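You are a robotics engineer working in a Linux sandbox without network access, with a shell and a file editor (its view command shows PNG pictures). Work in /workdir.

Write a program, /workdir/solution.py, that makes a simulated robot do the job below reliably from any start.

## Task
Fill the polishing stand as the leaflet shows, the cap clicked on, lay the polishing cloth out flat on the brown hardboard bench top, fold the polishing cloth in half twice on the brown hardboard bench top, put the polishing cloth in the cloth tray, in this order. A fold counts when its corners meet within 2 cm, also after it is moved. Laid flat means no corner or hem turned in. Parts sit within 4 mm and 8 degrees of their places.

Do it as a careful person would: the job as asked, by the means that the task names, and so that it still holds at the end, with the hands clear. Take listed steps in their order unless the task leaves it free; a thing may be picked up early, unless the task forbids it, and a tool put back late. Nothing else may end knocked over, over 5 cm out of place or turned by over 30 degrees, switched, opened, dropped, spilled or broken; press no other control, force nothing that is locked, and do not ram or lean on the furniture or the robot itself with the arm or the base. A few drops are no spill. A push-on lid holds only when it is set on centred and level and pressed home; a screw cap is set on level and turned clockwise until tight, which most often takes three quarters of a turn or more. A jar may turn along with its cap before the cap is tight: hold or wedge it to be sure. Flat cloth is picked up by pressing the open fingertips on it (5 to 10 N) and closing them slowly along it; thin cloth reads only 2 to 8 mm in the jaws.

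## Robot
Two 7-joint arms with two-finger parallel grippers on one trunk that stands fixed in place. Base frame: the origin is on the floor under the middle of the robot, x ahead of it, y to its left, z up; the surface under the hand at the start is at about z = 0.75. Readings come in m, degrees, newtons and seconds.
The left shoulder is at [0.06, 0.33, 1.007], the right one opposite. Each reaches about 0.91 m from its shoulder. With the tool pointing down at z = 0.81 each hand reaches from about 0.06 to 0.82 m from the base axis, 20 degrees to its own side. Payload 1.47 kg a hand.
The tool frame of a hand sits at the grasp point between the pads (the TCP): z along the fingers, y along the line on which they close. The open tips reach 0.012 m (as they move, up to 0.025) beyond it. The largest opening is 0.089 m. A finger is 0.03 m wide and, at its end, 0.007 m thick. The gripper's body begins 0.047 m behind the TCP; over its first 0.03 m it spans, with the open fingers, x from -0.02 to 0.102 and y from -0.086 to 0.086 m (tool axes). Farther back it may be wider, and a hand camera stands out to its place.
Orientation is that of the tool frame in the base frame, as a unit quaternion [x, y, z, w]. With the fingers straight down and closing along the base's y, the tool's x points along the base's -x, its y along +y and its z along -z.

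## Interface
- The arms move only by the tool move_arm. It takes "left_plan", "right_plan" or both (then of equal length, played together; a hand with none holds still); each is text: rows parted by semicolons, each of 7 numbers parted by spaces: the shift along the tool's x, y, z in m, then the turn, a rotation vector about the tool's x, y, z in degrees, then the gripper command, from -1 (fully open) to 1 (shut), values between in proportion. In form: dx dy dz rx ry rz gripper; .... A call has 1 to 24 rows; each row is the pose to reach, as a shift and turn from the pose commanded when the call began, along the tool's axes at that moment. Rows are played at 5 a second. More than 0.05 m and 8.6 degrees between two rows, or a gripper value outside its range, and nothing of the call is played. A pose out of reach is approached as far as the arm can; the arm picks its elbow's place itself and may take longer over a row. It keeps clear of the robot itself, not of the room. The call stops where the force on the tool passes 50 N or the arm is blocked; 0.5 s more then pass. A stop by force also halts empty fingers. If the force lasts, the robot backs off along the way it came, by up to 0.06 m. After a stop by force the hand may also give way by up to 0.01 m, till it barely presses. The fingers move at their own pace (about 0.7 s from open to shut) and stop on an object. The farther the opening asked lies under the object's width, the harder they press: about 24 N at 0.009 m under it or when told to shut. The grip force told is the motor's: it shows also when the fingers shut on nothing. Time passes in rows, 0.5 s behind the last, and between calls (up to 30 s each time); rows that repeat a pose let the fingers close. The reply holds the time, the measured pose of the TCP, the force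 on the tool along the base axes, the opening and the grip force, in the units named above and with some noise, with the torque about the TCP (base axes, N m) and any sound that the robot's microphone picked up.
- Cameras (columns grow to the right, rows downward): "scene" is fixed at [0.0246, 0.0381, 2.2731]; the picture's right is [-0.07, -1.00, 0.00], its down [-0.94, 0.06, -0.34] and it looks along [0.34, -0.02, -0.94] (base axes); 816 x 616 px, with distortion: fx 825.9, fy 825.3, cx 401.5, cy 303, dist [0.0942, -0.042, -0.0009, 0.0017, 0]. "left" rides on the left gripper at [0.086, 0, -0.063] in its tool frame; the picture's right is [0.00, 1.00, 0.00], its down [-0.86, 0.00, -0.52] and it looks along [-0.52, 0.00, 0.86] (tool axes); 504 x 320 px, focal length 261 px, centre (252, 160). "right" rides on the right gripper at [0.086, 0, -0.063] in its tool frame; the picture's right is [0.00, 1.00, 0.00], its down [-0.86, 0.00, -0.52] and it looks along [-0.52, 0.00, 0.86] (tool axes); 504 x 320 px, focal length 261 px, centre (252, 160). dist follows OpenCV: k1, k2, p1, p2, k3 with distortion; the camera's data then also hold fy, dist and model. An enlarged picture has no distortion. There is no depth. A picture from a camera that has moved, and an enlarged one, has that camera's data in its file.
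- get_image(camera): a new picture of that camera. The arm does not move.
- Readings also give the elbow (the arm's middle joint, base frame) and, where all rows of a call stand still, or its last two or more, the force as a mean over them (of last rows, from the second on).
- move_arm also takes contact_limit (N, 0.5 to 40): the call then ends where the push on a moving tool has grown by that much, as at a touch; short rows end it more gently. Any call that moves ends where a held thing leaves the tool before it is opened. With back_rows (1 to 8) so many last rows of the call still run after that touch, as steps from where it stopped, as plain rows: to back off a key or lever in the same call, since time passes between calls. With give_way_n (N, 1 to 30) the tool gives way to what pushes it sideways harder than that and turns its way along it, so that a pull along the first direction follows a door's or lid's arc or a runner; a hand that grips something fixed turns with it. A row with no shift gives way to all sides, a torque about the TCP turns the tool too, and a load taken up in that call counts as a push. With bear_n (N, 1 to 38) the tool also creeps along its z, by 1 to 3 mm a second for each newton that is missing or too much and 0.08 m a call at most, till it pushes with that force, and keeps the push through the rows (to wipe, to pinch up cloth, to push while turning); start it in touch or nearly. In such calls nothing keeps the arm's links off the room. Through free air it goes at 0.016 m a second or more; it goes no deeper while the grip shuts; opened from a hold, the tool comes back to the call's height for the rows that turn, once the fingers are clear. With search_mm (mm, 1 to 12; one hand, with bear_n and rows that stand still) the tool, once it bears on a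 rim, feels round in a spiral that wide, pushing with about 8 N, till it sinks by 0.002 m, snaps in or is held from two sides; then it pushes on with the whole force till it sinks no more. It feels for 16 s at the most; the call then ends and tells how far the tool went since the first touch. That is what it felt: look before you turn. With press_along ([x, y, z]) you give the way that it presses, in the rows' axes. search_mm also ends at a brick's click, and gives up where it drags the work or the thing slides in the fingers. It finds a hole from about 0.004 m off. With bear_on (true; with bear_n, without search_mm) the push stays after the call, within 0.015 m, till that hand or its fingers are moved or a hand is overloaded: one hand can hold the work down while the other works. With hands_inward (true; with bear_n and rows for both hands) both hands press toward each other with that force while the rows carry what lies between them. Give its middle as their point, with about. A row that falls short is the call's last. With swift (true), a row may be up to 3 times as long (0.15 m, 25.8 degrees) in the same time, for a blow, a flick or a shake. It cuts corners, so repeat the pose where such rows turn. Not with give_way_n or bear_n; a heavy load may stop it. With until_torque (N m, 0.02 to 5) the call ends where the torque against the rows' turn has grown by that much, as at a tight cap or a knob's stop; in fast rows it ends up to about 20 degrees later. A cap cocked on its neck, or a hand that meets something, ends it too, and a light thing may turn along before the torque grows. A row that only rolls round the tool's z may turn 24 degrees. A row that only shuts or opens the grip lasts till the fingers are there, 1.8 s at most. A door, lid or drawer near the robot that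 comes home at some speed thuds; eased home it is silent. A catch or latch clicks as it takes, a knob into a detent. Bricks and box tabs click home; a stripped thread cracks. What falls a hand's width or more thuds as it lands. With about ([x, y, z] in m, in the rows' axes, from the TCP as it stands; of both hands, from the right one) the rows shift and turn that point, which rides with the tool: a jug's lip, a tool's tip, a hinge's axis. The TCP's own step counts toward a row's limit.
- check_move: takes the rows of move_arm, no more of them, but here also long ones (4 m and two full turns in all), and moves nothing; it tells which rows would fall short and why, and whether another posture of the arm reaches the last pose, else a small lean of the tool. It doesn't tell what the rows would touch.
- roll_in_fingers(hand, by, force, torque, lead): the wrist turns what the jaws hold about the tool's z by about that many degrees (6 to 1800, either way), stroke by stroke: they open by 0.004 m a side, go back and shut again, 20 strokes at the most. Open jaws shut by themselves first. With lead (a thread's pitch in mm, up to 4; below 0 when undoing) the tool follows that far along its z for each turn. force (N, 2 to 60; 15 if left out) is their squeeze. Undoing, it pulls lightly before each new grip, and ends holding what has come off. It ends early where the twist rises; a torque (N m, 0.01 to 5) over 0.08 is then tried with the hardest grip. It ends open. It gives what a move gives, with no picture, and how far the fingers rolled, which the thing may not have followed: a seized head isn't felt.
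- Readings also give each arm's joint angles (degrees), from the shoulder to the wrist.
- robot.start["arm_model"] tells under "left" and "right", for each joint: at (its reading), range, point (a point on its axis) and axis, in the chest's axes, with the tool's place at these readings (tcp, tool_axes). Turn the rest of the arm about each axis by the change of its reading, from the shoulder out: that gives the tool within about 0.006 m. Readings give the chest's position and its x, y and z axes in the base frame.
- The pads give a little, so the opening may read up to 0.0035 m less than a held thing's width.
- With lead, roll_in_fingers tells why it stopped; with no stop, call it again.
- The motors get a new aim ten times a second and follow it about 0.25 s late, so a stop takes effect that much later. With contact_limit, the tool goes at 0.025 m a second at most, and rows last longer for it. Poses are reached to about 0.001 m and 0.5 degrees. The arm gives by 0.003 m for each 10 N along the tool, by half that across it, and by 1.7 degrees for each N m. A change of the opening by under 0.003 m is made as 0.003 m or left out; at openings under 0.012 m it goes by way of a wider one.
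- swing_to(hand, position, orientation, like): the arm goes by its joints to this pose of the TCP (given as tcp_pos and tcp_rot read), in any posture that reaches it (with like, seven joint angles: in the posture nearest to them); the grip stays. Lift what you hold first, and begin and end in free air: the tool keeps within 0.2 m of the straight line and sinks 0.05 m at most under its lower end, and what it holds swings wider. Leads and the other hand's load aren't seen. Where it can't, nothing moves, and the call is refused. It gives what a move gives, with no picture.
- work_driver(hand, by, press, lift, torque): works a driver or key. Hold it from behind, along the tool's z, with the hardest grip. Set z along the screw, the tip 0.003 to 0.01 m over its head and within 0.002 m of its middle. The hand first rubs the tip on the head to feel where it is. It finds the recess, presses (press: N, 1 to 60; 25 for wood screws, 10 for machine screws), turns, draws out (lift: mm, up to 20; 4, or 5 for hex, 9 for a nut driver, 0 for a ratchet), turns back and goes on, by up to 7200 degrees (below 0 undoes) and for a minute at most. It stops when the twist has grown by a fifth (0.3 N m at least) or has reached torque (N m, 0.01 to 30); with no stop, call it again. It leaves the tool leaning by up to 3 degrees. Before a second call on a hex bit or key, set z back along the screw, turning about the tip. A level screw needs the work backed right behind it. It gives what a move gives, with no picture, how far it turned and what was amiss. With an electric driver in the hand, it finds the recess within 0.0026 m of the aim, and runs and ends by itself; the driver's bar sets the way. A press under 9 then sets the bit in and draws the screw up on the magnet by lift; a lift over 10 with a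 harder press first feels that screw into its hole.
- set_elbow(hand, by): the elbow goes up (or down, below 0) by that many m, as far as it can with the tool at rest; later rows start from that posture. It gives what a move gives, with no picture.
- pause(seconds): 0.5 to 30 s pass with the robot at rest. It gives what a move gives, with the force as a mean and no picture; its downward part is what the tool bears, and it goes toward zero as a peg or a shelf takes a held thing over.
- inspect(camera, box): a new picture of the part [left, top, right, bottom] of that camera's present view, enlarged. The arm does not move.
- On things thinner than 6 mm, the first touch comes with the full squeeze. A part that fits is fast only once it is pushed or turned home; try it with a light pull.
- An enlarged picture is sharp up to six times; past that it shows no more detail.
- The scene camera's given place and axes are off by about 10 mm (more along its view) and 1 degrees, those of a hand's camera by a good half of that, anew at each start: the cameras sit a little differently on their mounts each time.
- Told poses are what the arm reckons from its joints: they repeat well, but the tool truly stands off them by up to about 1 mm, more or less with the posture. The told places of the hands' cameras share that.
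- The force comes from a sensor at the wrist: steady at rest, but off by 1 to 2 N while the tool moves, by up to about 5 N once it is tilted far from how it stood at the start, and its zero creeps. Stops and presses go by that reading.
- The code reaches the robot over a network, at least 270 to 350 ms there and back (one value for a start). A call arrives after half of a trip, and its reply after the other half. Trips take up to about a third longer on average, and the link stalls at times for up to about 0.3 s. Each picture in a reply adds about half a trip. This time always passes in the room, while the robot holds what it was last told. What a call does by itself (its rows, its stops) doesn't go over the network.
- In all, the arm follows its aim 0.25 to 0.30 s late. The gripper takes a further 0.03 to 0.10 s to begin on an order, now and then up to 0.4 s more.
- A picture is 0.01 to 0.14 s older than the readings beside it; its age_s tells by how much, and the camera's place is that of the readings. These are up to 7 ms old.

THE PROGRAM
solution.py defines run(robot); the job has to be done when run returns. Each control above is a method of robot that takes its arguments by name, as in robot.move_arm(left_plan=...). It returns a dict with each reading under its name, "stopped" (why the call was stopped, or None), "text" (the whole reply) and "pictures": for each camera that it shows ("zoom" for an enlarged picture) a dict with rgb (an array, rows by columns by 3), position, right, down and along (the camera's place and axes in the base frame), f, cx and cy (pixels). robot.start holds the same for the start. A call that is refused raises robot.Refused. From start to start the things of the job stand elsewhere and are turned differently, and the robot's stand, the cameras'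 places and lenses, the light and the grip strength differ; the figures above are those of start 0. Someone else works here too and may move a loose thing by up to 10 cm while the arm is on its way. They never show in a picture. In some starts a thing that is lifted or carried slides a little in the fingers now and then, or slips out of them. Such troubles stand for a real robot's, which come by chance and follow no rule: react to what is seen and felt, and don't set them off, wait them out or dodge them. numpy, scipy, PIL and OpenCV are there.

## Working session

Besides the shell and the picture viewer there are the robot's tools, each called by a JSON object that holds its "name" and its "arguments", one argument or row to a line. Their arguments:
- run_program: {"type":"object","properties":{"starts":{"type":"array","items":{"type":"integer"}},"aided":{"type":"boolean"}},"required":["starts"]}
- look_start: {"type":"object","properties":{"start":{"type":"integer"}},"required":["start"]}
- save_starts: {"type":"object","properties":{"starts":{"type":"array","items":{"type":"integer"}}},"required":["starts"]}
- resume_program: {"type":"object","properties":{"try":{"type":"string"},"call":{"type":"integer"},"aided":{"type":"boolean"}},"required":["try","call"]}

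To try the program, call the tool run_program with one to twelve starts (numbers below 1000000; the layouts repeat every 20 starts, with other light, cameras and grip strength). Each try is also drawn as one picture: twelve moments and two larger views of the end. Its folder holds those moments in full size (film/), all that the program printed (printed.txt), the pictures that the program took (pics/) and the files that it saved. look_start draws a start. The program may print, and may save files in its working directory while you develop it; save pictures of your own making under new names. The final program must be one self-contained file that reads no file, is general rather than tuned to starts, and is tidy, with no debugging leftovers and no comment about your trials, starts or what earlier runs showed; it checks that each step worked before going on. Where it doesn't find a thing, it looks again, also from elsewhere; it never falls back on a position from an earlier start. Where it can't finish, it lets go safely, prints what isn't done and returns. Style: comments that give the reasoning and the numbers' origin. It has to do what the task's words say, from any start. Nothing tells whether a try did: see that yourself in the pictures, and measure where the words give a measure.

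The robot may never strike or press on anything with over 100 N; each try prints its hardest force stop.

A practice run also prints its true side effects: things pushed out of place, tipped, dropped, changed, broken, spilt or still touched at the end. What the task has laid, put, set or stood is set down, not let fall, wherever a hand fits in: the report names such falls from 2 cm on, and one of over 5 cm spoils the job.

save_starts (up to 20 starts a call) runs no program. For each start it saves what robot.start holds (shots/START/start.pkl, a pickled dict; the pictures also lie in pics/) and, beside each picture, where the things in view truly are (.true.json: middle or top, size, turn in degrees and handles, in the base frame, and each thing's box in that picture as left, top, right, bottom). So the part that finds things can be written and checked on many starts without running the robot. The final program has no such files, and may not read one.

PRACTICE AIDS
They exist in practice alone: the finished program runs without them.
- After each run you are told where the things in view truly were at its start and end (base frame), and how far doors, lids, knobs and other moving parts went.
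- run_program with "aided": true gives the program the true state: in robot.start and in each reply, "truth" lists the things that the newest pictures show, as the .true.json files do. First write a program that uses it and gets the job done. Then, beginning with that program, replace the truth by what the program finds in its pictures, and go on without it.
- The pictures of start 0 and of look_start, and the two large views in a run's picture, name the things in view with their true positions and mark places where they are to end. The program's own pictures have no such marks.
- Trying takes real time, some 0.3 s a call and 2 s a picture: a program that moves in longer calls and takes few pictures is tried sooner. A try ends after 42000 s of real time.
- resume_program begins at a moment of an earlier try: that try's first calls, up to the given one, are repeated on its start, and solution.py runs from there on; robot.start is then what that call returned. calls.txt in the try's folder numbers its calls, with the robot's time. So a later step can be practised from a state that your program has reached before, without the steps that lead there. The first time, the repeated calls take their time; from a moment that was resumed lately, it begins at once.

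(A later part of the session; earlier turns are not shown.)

```bash
cd /workdir && cat src/74_fold.py src/70_cloth.py src/60_hands.py exp/r7.py
```

```text
# ----------------------------------------------------------------------------
# Folding the cloth
# ----------------------------------------------------------------------------

LAY_FOLDED = [(0.23, 0.165, 0), (0.23, 0.145, 0), (0.15, 0.11, 0), (0.03, 0.035, 0), (0.0, 0.016, 0)]     # like LAY_OPEN


class Fold:
    """How a fold is made.

    opening, force: of the pinch; bias: how far beyond the middle line it is made; and for each
    hand, insets: of the fingers' outer edge from the cloth's, leans: of the wrist, away from the cloth.
    """

    def __init__(self, opening, force, bias, insets, leans):
        self.opening, self.force, self.bias, self.insets, self.leans = opening, force, bias, insets, leans
        self.lay = LAY_FOLDED


# Laid toward the robot, the upper half takes the inner bend and comes out about 0.017 m longer; each
# millimetre of bias takes two off that. The first fold leaves the lower hem 0.009 m proud, because a
# pinch from above holds only the upper of two layers, while the lower one carries the upper with it.
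ANY_LEAN = (0, 3, -3, 7, -7, 12, -12, 18, -18)
FIRST = Fold(0.05, PRESS, 0.014, (0.004, 0.004), (ANY_LEAN, ANY_LEAN))
SECOND = Fold(0.05, PRESS, 0.007, (0.0, 0.006), ((24, 20, 28), (12, 6, 18, 0)))


class Folder:
    """Folds by pinching both ends of a middle line, lifting so that the halves hang, and laying them to one side."""

    def __init__(self, place):
        self.place, self.hands, self.rig = place, place.hands, place.rig

    def grips(self, outline, fold):
        """The ways to take the middle line that runs from right to left, the easiest first."""
        middles = (outline.quad + np.roll(outline.quad, -1, axis=0)) / 2
        k = max(range(4), key=lambda k: unit(middles[k] - middles[k - 2])[1])
        along = unit(middles[k] - middles[k - 2])
        middle = (middles[k] + middles[k - 2]) / 2 - fold.bias * left_of(along)
        hands = []
        edges = np.roll(outline.quad, -1, axis=0) - outline.quad
        for arm, out, edge, inset, leans in zip(self.rig.arms, (along, -along), (-edges[k], edges[k - 2]), fold.insets, fold.leans):
            xy = middle + out * (outline.extent(middle, out, fold.opening + 0.014) - inset - FINGER_HALF)
            hands.append([])
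            # The fingers close along the edge, which lays its halves on each other even if the cloth lies
            # a little skew. The camera is on the outer side or over the cloth.
            for inward, (rank, lean) in itertools.product((-1, 1), enumerate(leans)):
                yaw = heading(edge) - 90 * inward * np.sign(out[1])
                if self.hands.pitch_for(arm, xy, yaw, fold.opening, [inward * lean]) is not None:
                    hands[-1].append((rank + abs(yaw - arm.azimuth(xy)) / 40, xy + out * FINGER_HALF * (1 - direction(lean)[0]),
                                      yaw, inward * lean))
        for left, right in sorted(itertools.product(*hands), key=lambda pair: pair[0][0] + pair[1][0]):
            _, spots, yaws, pitches = zip(left, right)
            yield Stance.on(*spots, yaws).but(pitches=pitches)

    def plan(self, outline, fold):
        """The grip and the stances that lay the cloth down; None if there is no way."""
        for grip in itertools.islice(self.grips(outline, fold), 60):
            last = grip.turned(-grip.angle, self.place.site - 0.06 * X)
            start = self.place.run_up(last, -X, fold.lay[0][0])
            lay = [last.but(middle=last.middle + min(far, start) * X, height=height, trail=trail)
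                   for far, height, trail in fold.lay]
            lay = blended([grip.but(height=0.17), lay[0]], 3) + lay[1:]
            if start > 0.15 and self.hands.can_take(grip, fold.opening) and self.hands.allows(lay):
                log("  fold angle %.0f to 0 start %.3f" % (grip.angle, start), grip.yaws, grip.pitches, *grip.spots)  #D
                return grip, lay
        log("  no way to fold")  #D
        return None

    def fold(self, outline, fold):
        """One attempt at a fold, whose crease then faces the robot; False if the cloth has to lie otherwise for it."""
        hands, plan = self.hands, self.plan(outline, fold)
        if plan is None:
            return False
        grip, lay = plan
        spots = self.place.poise(outline, grip, fold.opening)
        if not spots:
            hands.withdraw(self.rig.arms)
            return True
        hands.pinch(spots, fold.force)
        if hands.hold():
            hands.glide([grip.but(height=0.03), grip.but(height=0.06)], 0.012)
            log("   lifted", *[arm.width for arm in self.rig.arms])  #D
        if not hands.hold():
            hands.unpinch(fold.opening)
            return True
        hands.glide([grip.but(height=0.17)], 0.015)
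        half = hands.stretch(2 * grip.half + 0.008)
        stop = hands.glide([stance.but(half=half) for stance in lay], 0.018)
        log("   laid", stop, *[arm.width for arm in self.rig.arms])  #D
        # The trailing fingers stay while the grip opens, then push the standing crease over as they leave.
        hands.shift({arm: [(at(-0.015 * X, 0.002), 0.03), (at(-0.03 * X, 0.004), None), (at(-0.06 * X, 0.004), None)]
                     for arm in self.rig.arms}, 0.01)
        hands.withdraw(self.rig.arms)
        return True
# ----------------------------------------------------------------------------
# The cloth's place of work
# ----------------------------------------------------------------------------

# Camera x, y from the stand's, yaw and pitch for looking over the right arm's side.
TRAY_SURVEY = [(0.42, -0.35, 60, 25), (0.50, -0.45, 95, 10), (0.56, -0.45, 15, 38), (0.47, -0.60, 0, 27),
               (0.54, -0.75, -25, 38), (0.50, -0.75, -70, 10)]


class Workplace:
    """The free part of the bench between the stand and the tray, and the cloth on it."""

    def __init__(self, rig, bench, stand, standing):
        self.rig, self.bench, self.z = rig, bench, bench.z
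        self.left, self.right = rig.arms
        self.stand, self.standing = stand, standing
        self.hands = Hands(rig, bench, standing)
        self.tray = self.fixtures = self.site = None

    def begin(self):
        """Calibrate the right camera, find the tray and choose where to work."""
        self.rig.park(self.left)
        self.search_tray()
        self.choose_site()

    def search_tray(self):
        for turned in (0, 15, -15):
            views = self.rig.views_from(self.right, [
                camera_pose([x, self.stand.T[1, 3] + y, self.z + SURVEY_HEIGHT - 0.04 * (k % 2)], yaw + turned, pitch)
                for k, (x, y, yaw, pitch) in enumerate(TRAY_SURVEY)], self.z + 0.25)
            mount, _, agreed = fit_mount(views, self.z, 0.0003)
            log("right mount", mount, agreed)  #D
            if agreed >= 30:
                self.right.mount = mount
            for view in views:
                view.correct(self.right.mount)
            self.bench.add(views)
            if self.find_tray(views):
                return
        raise Trouble("the tray was not found")

    def look_at_tray(self):
        """Find the tray anew, as it may have been moved; returns the outline of the cloth in or near it."""
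        self.rig.park(self.left)
        for _ in range(2):
            centre = self.tray.T[:2, 3]
            views = self.rig.views_from(self.right, [
                camera_pose(at(centre + side * 0.06 * Y - 0.02 * X, self.z + 0.4), 0, 27) for side in (1, -1)], self.z + 0.2)
            if self.find_tray(views):
                break
            self.search_tray()
        return Outline(views, Chart(centre - 0.42, centre + 0.42, 0.001), self.z + TRAY_FLOOR)

    def beyond_tray(self, points):
        """How far places lie outside the tray's floor; below zero inside."""
        return np.abs((points - self.tray.T[:2, 3]) @ self.tray.T[:2, :2]).max(axis=-1) - (TRAY_HALF - 0.004)

    def find_tray(self, views):
        beside = self.bench.chart.points(0)[..., 1] < self.stand.T[1, 3] - 0.3
        T, rating = find_fixture(TRAY, [view.besides("yellow") for view in views],
                                 self.bench.chart, self.z, self.bench.top * beside)
        log("tray", T[:2, 3], heading(T[:, 0]), rating)  #D
        if rating > 0.25:
            self.tray = Thing(TRAY, T)
            walls = [polyline(rectangle([0, 0], half, half, z), 0.004)[0]
                     for half in (TRAY_HALF, TRAY_HALF - 0.004) for z in np.linspace(0.002, TRAY_TOP, 6)]
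            walls = moved(T, np.concatenate(walls))
            self.hands.obstacles = np.concatenate([self.standing, walls])
            self.fixtures = spatial.cKDTree(np.concatenate([self.stand.cloud, walls])[:, :2])
        return rating > 0.25

    def choose_site(self):
        """The middle of the square in which the flat cloth has the most room and is best within reach."""
        things = [self.stand.cloud[::5], self.tray.cloud[::20], self.bench.leaflet[self.bench.leaflet[:, 2] < self.z + 0.02]]

        def merit(xy):
            corners = rectangle(xy, SIDE / 2, SIDE / 2, 0)[:, :2]
            reach = [np.linalg.norm(corner - arm.shoulder) for corner, arm in
                     zip(corners, (self.right, self.right, self.left, self.left))]
            stand, tray, leaflet = [np.abs(points[:, :2] - xy).max(axis=1).min() - SIDE / 2 for points in things]
            margins = np.array([self.bench.margin(corners) - 0.015, stand - 0.005, tray, leaflet + 0.01,
                                min(reach) - 0.19, 0.77 - max(reach)])
            return -np.exp(-margins / 0.015).sum()

        middle = self.stand.T[:2, 3] + [-0.09, -0.335]
        self.site = max((middle + offset for offset in itertools.product(np.arange(-0.05, 0.06, 0.01),
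                                                                         np.arange(-0.06, 0.06, 0.005))), key=merit)
        log("site", self.site, self.site - middle, merit(self.site))  #D

    @property
    def edge(self):
        """The x of the bench's front edge."""
        return next(x for x in np.arange(self.site[0], 0, -0.002) if self.bench.margin([x, self.site[1]]) < 0.002)

    def look(self, centre=None, z=None):
        """The cloth's outline from both hands' cameras; they move if it is not all in view."""
        centre = first = self.site if centre is None else centre
        for aside in (None, (0, 0), (0, -0.15), (0, 0.15), (0.1, 0), (0, 0)):
            self.rig.travel({arm: (*camera_pose(at(centre + side * 0.14 * Y, self.z + 0.45), 0, 24), OPEN)
                             for arm, side in ((self.left, 1), (self.right, -1))}, self.z + CROSSING + 0.03, ROW_STEP)
            outline = Outline([self.rig.look(arm) for arm in self.rig.arms],
                              Chart(centre - 0.42, centre + 0.42, 0.001), z or self.z)
            found = outline.area > 0.08 * SIDE ** 2
            if found and (outline.whole or aside is not None):
                return outline
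            centre = np.clip(outline.middle, first - 0.15, first + 0.15) if found else first + (aside or 0)
        raise Trouble("the cloth was not found")

    def in_place(self, outline, spots):
        """Whether the cloth still lies under the hands as it was seen; someone may have moved it."""
        arm = max(spots, key=lambda arm: arm is self.right)
        lost, gained = outline.differs(self.rig.look(arm), spots[arm], self.z)
        log("   differs %.2f %.2f" % (lost, gained))  #D
        return lost < 0.15

    def poise(self, outline, stance, opening):
        """Go over a stance; returns {arm: xy} to come down on, or nothing if the cloth is not there."""
        spots = dict(zip(self.rig.arms, stance.spots))
        stop = self.hands.glide(self.hands.approach(stance), 0.04, opening)
        log("   poised", stop) if stop else None  #D
        return spots if not stop and self.in_place(outline, spots) else {}

    def run_up(self, last, toward, longest):
        """How far behind the hands' last stance hanging cloth can come down on the bare bench."""
        hem = np.linspace(*last.but(half=last.half + 0.03).spots, 20)
        for far in np.arange(longest, 0, -0.005):
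            line = hem - far * toward
            if self.bench.margin(line) > 0.01 and self.fixtures.query(line)[0].min() > 0.005:
                return far
        return 0.0

    def steer(self, outline, start, way):
        """Slide the cloth under two fingertips so that `start` on it passes the way's (place, turn) pairs.

        The cloth is stiff enough in its plane to follow as a whole. False if the hands cannot do it.
        """
        hands, total = self.hands, way[-1][1]
        grips = []
        for angle, ahead, half, outward in itertools.product(range(-90, 91, 15), (0.035, 0.0, 0.07), (0.09, 0.06), (0, 90)):
            # Pressing on the far half leaves the near hem free to pass over the bench's edge.
            grip = Stance(start + ahead * direction(-total), 0.0, angle, half, (angle + outward, angle - outward))
            if min(outline.depth(xy) for xy in grip.spots) > 0.015 and (outward or half > 0.08):
                grips.append((abs(angle + total / 2) + 500 * abs(ahead - 0.035) + 1000 * (0.09 - half) + outward / 3, grip))
        for _, grip in sorted(grips, key=lambda entry: entry[0])[:40]:
            stances = [grip.turned(by, xy + spun(grip.middle - start, by)) for xy, by in way]
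            if self.bench.margin([s.spots for s in stances]) > 0.022 and hands.allows(stances) and hands.can_take(grip):
                break
        else:
            log("  no way to steer")  #D
            return False
        log("  steer by %.0f angle %.0f half %.2f" % (total, grip.angle, grip.half), grip.yaws, grip.middle - start)  #D
        spots = self.poise(outline, grip, 0.0)
        if spots and hands.land(spots, SLIDE):
            stop = hands.slide(blended([grip] + stances, 2))
            log("   slid", stop, self.left.force, self.right.force)  #D
        hands.withdraw(self.rig.arms)
        return True

    def recentre(self, outline, by=0.0):
        return self.steer(outline, outline.middle, [((outline.middle + self.site) / 2, by / 2), (self.site, by)])

    def swivel(self, outline, by):
        """Turn the folded cloth under one hand's open fingertips, and slide it to the site."""
        rig, hands, start = self.rig, self.hands, outline.box.mean(axis=0)
        radius = np.linalg.norm(outline.points - start, axis=1).max()
        # It turns where its corners pass the stand and the tray and stay on the bench.
        pivot = max((self.site + offset for offset in itertools.product(np.arange(-0.06, 0.065, 0.01), repeat=2)),
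                    key=lambda xy: min(self.fixtures.query(xy)[0], self.bench.margin(xy) + 0.01, radius + 0.015)
                    - 0.05 * np.linalg.norm(xy - self.site))
        arm = min(rig.arms, key=lambda arm: np.linalg.norm(self.site - arm.shoulder))
        short = min(outline.box[1] - outline.box[0], outline.box[2] - outline.box[1], key=np.linalg.norm)
        easy = arm.azimuth(start) - by / 2
        yaw = easy + wrap(heading(short) - easy, 180)
        rig.park(rig.other(arm))
        rig.travel({arm: (at(start, self.z + POISED), tool(yaw), OPEN)}, self.z + CROSSING)
        if self.in_place(outline, {arm: start}) and hands.land({arm: start}, 2 * SLIDE):
            way = [(pivot, 0), (pivot, by), (self.site, by)]
            stop = rig.follow({arm: [(at(xy, arm.p[2]), tool(yaw + turned), None) for xy, turned in way]}, 0.01,
                              onward=True, bear_n=2 * SLIDE)
            log("   swivelled", arm.name, "%.0f" % by, pivot - self.site, stop, arm.force)  #D
        hands.withdraw([arm])
# ----------------------------------------------------------------------------
# Two hands on the cloth
# ----------------------------------------------------------------------------

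PRESS = 7.0             # N on the open fingertips for a pinch: the middle of what the task advises
SLIDE = 3.0             # N on shut fingertips to slide the cloth: it clings to them far more than to the bench
ONE_LAYER = 0.0012      # a pinch of one layer reads 2 to 3 mm, an empty one 0
CROSSING = 0.14         # fingertips over the bench on the way: above the capped bottle
POISED = 0.075          # and before they go down: above a heap of cloth


class Stance:
    """Both hands' places as figures that can be blended without the hands crossing.

    middle: between the fingertips; height: their lowest edge's over the bench;
    angle: the turn of the line from right to left, 0 when they are side by side;
    half: half their distance; yaws and pitches: of the left and the right tool, the yaws not wrapped;
    trail: how far both wrists lean toward the robot.
    """

    def __init__(self, middle, height, angle, half, yaws, pitches=(0.0, 0.0), trail=0.0):
        self.middle, self.height, self.angle, self.half, self.trail = np.array(middle, float), height, angle, half, trail
        self.yaws, self.pitches = np.array(yaws, float), np.array(pitches, float)

    @classmethod
    def on(cls, left, right, yaws=(0.0, 0.0)):
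        return cls((left + right) / 2, 0.0, wrap(heading(left - right) - 90), np.linalg.norm(left - right) / 2, yaws)

    def but(self, **changes):
        return Stance(**{**vars(self), **changes})

    def turned(self, by, middle):
        return self.but(middle=middle, angle=self.angle + by, yaws=self.yaws + by)

    def toward(self, other, share):
        return Stance(**{name: value + share * (vars(other)[name] - value) for name, value in vars(self).items()})

    @property
    def spots(self):
        return [self.middle + side * self.half * direction(self.angle + 90) for side in (1, -1)]


def blended(stances, count=4):
    return [a.toward(b, (k + 1) / count) for a, b in zip(stances, stances[1:]) for k in range(count)]


class Hands:
    """The moves that all work on the cloth is made of."""

    def __init__(self, rig, bench, obstacles):
        self.rig, self.bench, self.z = rig, bench, bench.z
        self.arms = rig.arms
        self.obstacles = obstacles

    def poses(self, stance, opening=0.0):
        heights = self.z + stance.height + FINGER_HALF * np.abs(np.sin(np.radians(stance.pitches)))
        trail = turn(at(direction(stance.angle - 90), 0), stance.trail)
        return {arm: arm.leaning(at(xy, z), trail @ tool(yaw, pitch), opening)
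                for arm, xy, z, yaw, pitch in zip(self.arms, stance.spots, heights, stance.yaws, stance.pitches)}

    def room(self, p, R, opening):
        return clearance(hand_boxes(opening), p, R, self.obstacles)

    def pitch_for(self, arm, xy, yaw, opening, pitches=(0, 6, -6, 12, -12, 18, -18)):
        """The first pitch with which a hand can press both fingertips on a spot, or None.

        Only pitch keeps the two tips level, so no other lean will do for a pinch.
        """
        across = direction(yaw + 90) * (opening / 2 + 0.007)
        if abs(yaw - arm.azimuth(xy)) > 150 or self.bench.margin([xy + across, xy - across]) < 0.008:
            return None
        for pitch in pitches:
            R = tool(yaw, pitch)
            p = at(xy, self.z) - tip_reach(opening) * R[:, 2]
            if min(self.room(p, R, opening), self.room(p + 0.03 * UP, R, opening)) > 0.006 and arm.bends(p, R):
                return pitch
        return None

    def allows(self, stances, opening=0.0):
        """Whether the hands can take these stances, clear of each other and of all that stands about."""
        if any(abs(yaw - arm.azimuth(xy)) > 152 for stance in stances
               for arm, xy, yaw in zip(self.arms, stance.spots, stance.yaws)):
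            return False
        for stance in stances:
            poses = self.poses(stance, opening)
            left, right = [arm.spheres(p, R, opening) for arm, (p, R) in poses.items()]
            if left is None or right is None or any(self.room(p, R, opening) < 0.004 for p, R in poses.values()):
                return False
            if (spatial.distance.cdist(left[:, :3], right[:, :3]) - left[:, 3:] - right[:, 3]).min() < 0.012:
                return False
        return True

    def approach(self, grip):
        """The way from side by side to just over a grip; the hands turn before they close in."""
        wide = grip.but(height=CROSSING, half=max(grip.half, 0.13))
        return blended([Stance(grip.middle, 0.25, 0.0, 0.15, (0, 0)), wide], 3) + [
            grip.but(height=CROSSING - 0.02), grip.but(height=POISED)]

    def can_take(self, grip, opening=0.0):
        return self.allows([grip] + self.approach(grip)[::-1], opening)

    def glide(self, stances, step=0.03, opening=None):
        ways = [self.poses(stance, opening or 0.0) for stance in stances]
        return self.rig.follow({arm: [(*poses[arm], opening) for poses in ways] for arm in self.arms}, step, onward=True)

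    def shift(self, moves, step=0.015, **options):
        """Move {arm: [(shift, opening), ...]} from where the hands are, without turning."""
        return self.rig.follow({arm: [(arm.p + shift, None, opening) for shift, opening in way]
                                for arm, way in moves.items()}, step, onward=True, **options)

    def land(self, spots, force):
        """Bring the fingertips down on {arm: xy} and let them bear; False if they meet something hard first."""
        moves = {}
        for arm, xy in spots.items():
            sink = lowest(finger_boxes(arm.width), arm.p, arm.R) - self.z - 0.012
            # The last 0.01 m go along the fingers.
            moves[arm] = [(at(xy - arm.tip[:2] + 0.01 * arm.R[:2, 2] / arm.R[2, 2], -sink), None)]
        stop = self.shift(moves, 0.01)
        if stop or any(np.linalg.norm(arm.force) > 12 for arm in spots):
            log("   no landing", stop, *[arm.force for arm in spots])  #D
            return False
        self.rig.stay(spots, 6, onward=True, bear_n=force)
        return True

    def slide(self, stances, step=0.014):
        """Move bearing fingertips through stances; where a hand leans, its lowest edge keeps its height."""
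        fingers, ways = finger_boxes(0.0), [self.poses(stance) for stance in stances]
        paths = {}
        for arm in self.arms:
            level = lowest(fingers, arm.p, arm.R)
            paths[arm] = [(at(p, level - lowest(fingers, at(p, 0), R)), R, None) for p, R in (way[arm] for way in ways)]
        return self.rig.follow(paths, step, onward=True, bear_n=SLIDE)

    def pinch(self, spots, force=PRESS):
        """Press the open fingertips on {arm: xy} and close them slowly; returns the hands that hold cloth."""
        if not self.land(spots, force):
            return []
        log("   landed", *["%s h %.1f F %.0f" % (a.name[0], 1000 * (a.tip[2] - self.z), a.force[2]) for a in spots])  #D
        self.rig.follow({arm: [(None, None, opening) for opening in np.linspace(arm.grip, 0, 7)[1:]] for arm in spots},
                        onward=True, bear_n=force)
        log("   pinch", *["%s w %.1f" % (a.name[0], a.width * 1000) for a in spots])  #D
        return [arm for arm in spots if arm.width > ONE_LAYER]

    def hold(self, least=ONE_LAYER):
        return all(arm.width > least for arm in self.arms)

    def unpinch(self, opening):
        """Undo a pinch: open again while pressing, which draws the pleat out."""
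        if self.land({arm: arm.tip[:2] for arm in self.arms}, SLIDE):
            self.rig.follow({arm: [(None, None, w) for w in np.linspace(arm.grip, opening, 7)[1:]] for arm in self.arms},
                            onward=True, bear_n=PRESS)
        self.withdraw(self.arms, opening)

    def withdraw(self, arms, opening=None):
        """Open, if asked to, and draw the fingers out upward."""
        if opening is not None and any(arm.grip < opening - 0.003 for arm in arms):
            self.shift({arm: [(0.003 * UP, (arm.grip + opening) / 2)] + [(0.004 * UP, opening)] * 2 for arm in arms})
        paths = {}
        for arm in arms:
            back = arm.p - 0.03 * arm.R[:, 2]
            paths[arm] = [(back, None, None), (arm.drawn_in(back + 0.05 * UP, arm.R), None, None)]
        self.rig.follow(paths, 0.02, onward=True)

    def stretch(self, most):
        """Draw the hands apart until the cloth between them is taut; returns half their distance."""
        left, right = self.arms
        apart = unit(at(left.p - right.p, 0))
        for _ in range(4):
            gap, pull = np.linalg.norm(left.tip - right.tip), (right.force - left.force) @ apart / 2
            # The wrists' force readings are good to about a newton.
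            if gap > most - 0.002 or pull > 1.25:
                break
            self.shift({left: [(apart * (most - gap) / 2, None)], right: [(apart * (gap - most) / 2, None)]},
                       0.004, contact_limit=1.5)
        gap, pull = np.linalg.norm(left.tip - right.tip), (right.force - left.force) @ apart / 2
        log("   taut at %.0f pull %.1f w %.1f %.1f" % (1000 * gap, pull, 1000 * left.width, 1000 * right.width))  #D
        # Each newton of pull has stretched cloth and arms by about a millimetre.
        return (gap - 0.001 * max(pull, 0)) / 2
def pop_variant():
    L=open('/workdir/dev/queue.txt').read().strip().split('\n'); open('/workdir/dev/queue.txt','w').write('\n'.join(L[1:])+'\n'); log('VARIANT',L[0]); return eval('dict(%s)'%L[0])
def spy(c):
    rig=c.rig; L,R=rig.arms; pinch,stretch,land=Hands.pinch,Hands.stretch,Hands.land
    def show(tag):
        for a in rig.arms: zoom(rig,a,a.tip+0.01*UP,tag+a.name[0],0.04)
    def p(s,*a):
        r=pinch(s,*a); show('pinch'); return r
    def l(s,*a):
        r=land(s,*a); zoom(rig,L,L.tip,'land',0.045); return r
    def st(s,*a):
        r=stretch(s,*a); corners_now(rig,'hang'); return r
    Hands.pinch,Hands.stretch,Hands.land=p,st,l
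    def undo(): Hands.pinch,Hands.stretch,Hands.land=pinch,stretch,land
    return undo
def hem(c,o,tag):
    """rectified close-ups of the whole cloth"""
    rig=c.rig; ims=[]
    for a in rig.arms:
        v=rig.look(a); uv=v.project([at(p,c.z) for p in o.box]); lo,hi=uv.min(0)-6,uv.max(0)+6
        pic=rig.robot.inspect(camera=a.name,box=[int(max(0,lo[0])),int(max(0,lo[1])),int(min(503,hi[0])),int(min(319,hi[1]))])['pictures']['zoom']
        w=View(pic,a.mount,a.width,a.bench); ch=Chart(o.box.min(0)-0.015,o.box.max(0)+0.015,0.0005); ims.append(w.sample(w.rgb,ch.points(c.z+0.003))[::-1,::-1,::-1])
        dump('hem_%s_%s'%(tag,a.name),dict(pic=pic,mount=a.mount,bench=a.bench,z=c.z,C=Watch.C,box=o.box,points=o.points))
    cv2.imwrite('h_%s.png'%tag,np.hstack(ims))
def sd():
    C=Watch.C[:,:2]; i=0 if np.linalg.norm(C[0]-C[1])<np.linalg.norm(C[0]-C[3]) else 1
    log('  OFFSETS',((C[i]-C[i+1])*1000).round(),((C[i-1]-C[(i+2)%4])*1000).round())
def result(): log('RESULT %.0f'%(1000*spatial.distance.pdist(Watch.C).max()))
def run(robot):
    import traceback
    try:
        v=pop_variant(); g=v.get
        c=resumed(robot,g('key','018_2')); rig=c.rig; fo=Folder(c)
        for k,x in g('first',{}).items(): setattr(FIRST,k,x)
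        for k,x in g('second',{}).items(): setattr(SECOND,k,x)
        o=c.look()
        if g('pull',0): Spreader(c).pull(o); o=c.look()
        if g('one',1):
            fo.fold(o,FIRST); o=c.look(); sd(); hem(c,o,'1')
        if not g('two',1): return
        if g('one',1): Watch.tag='turn'; c.swivel(o,wrap(-90-heading(o.axes(-X)[1]))); o=c.look()
        undo=spy(c); fo.fold(o,SECOND); undo(); o=c.look(); result(); hem(c,o,'2')
        if g('stow',0) and o.share<0.31:
            to=c.tray.T[:2,3]-c.site; Watch.tag='turn'; c.swivel(o,wrap(heading(to)-heading(o.axes(-X)[1]))); o=c.look(); result()
            Stower(c).stow(o,to); c.look_at_tray(); result()
    except Exception:
        log(traceback.format_exc())
    log('wall',time.time()-T0)
```

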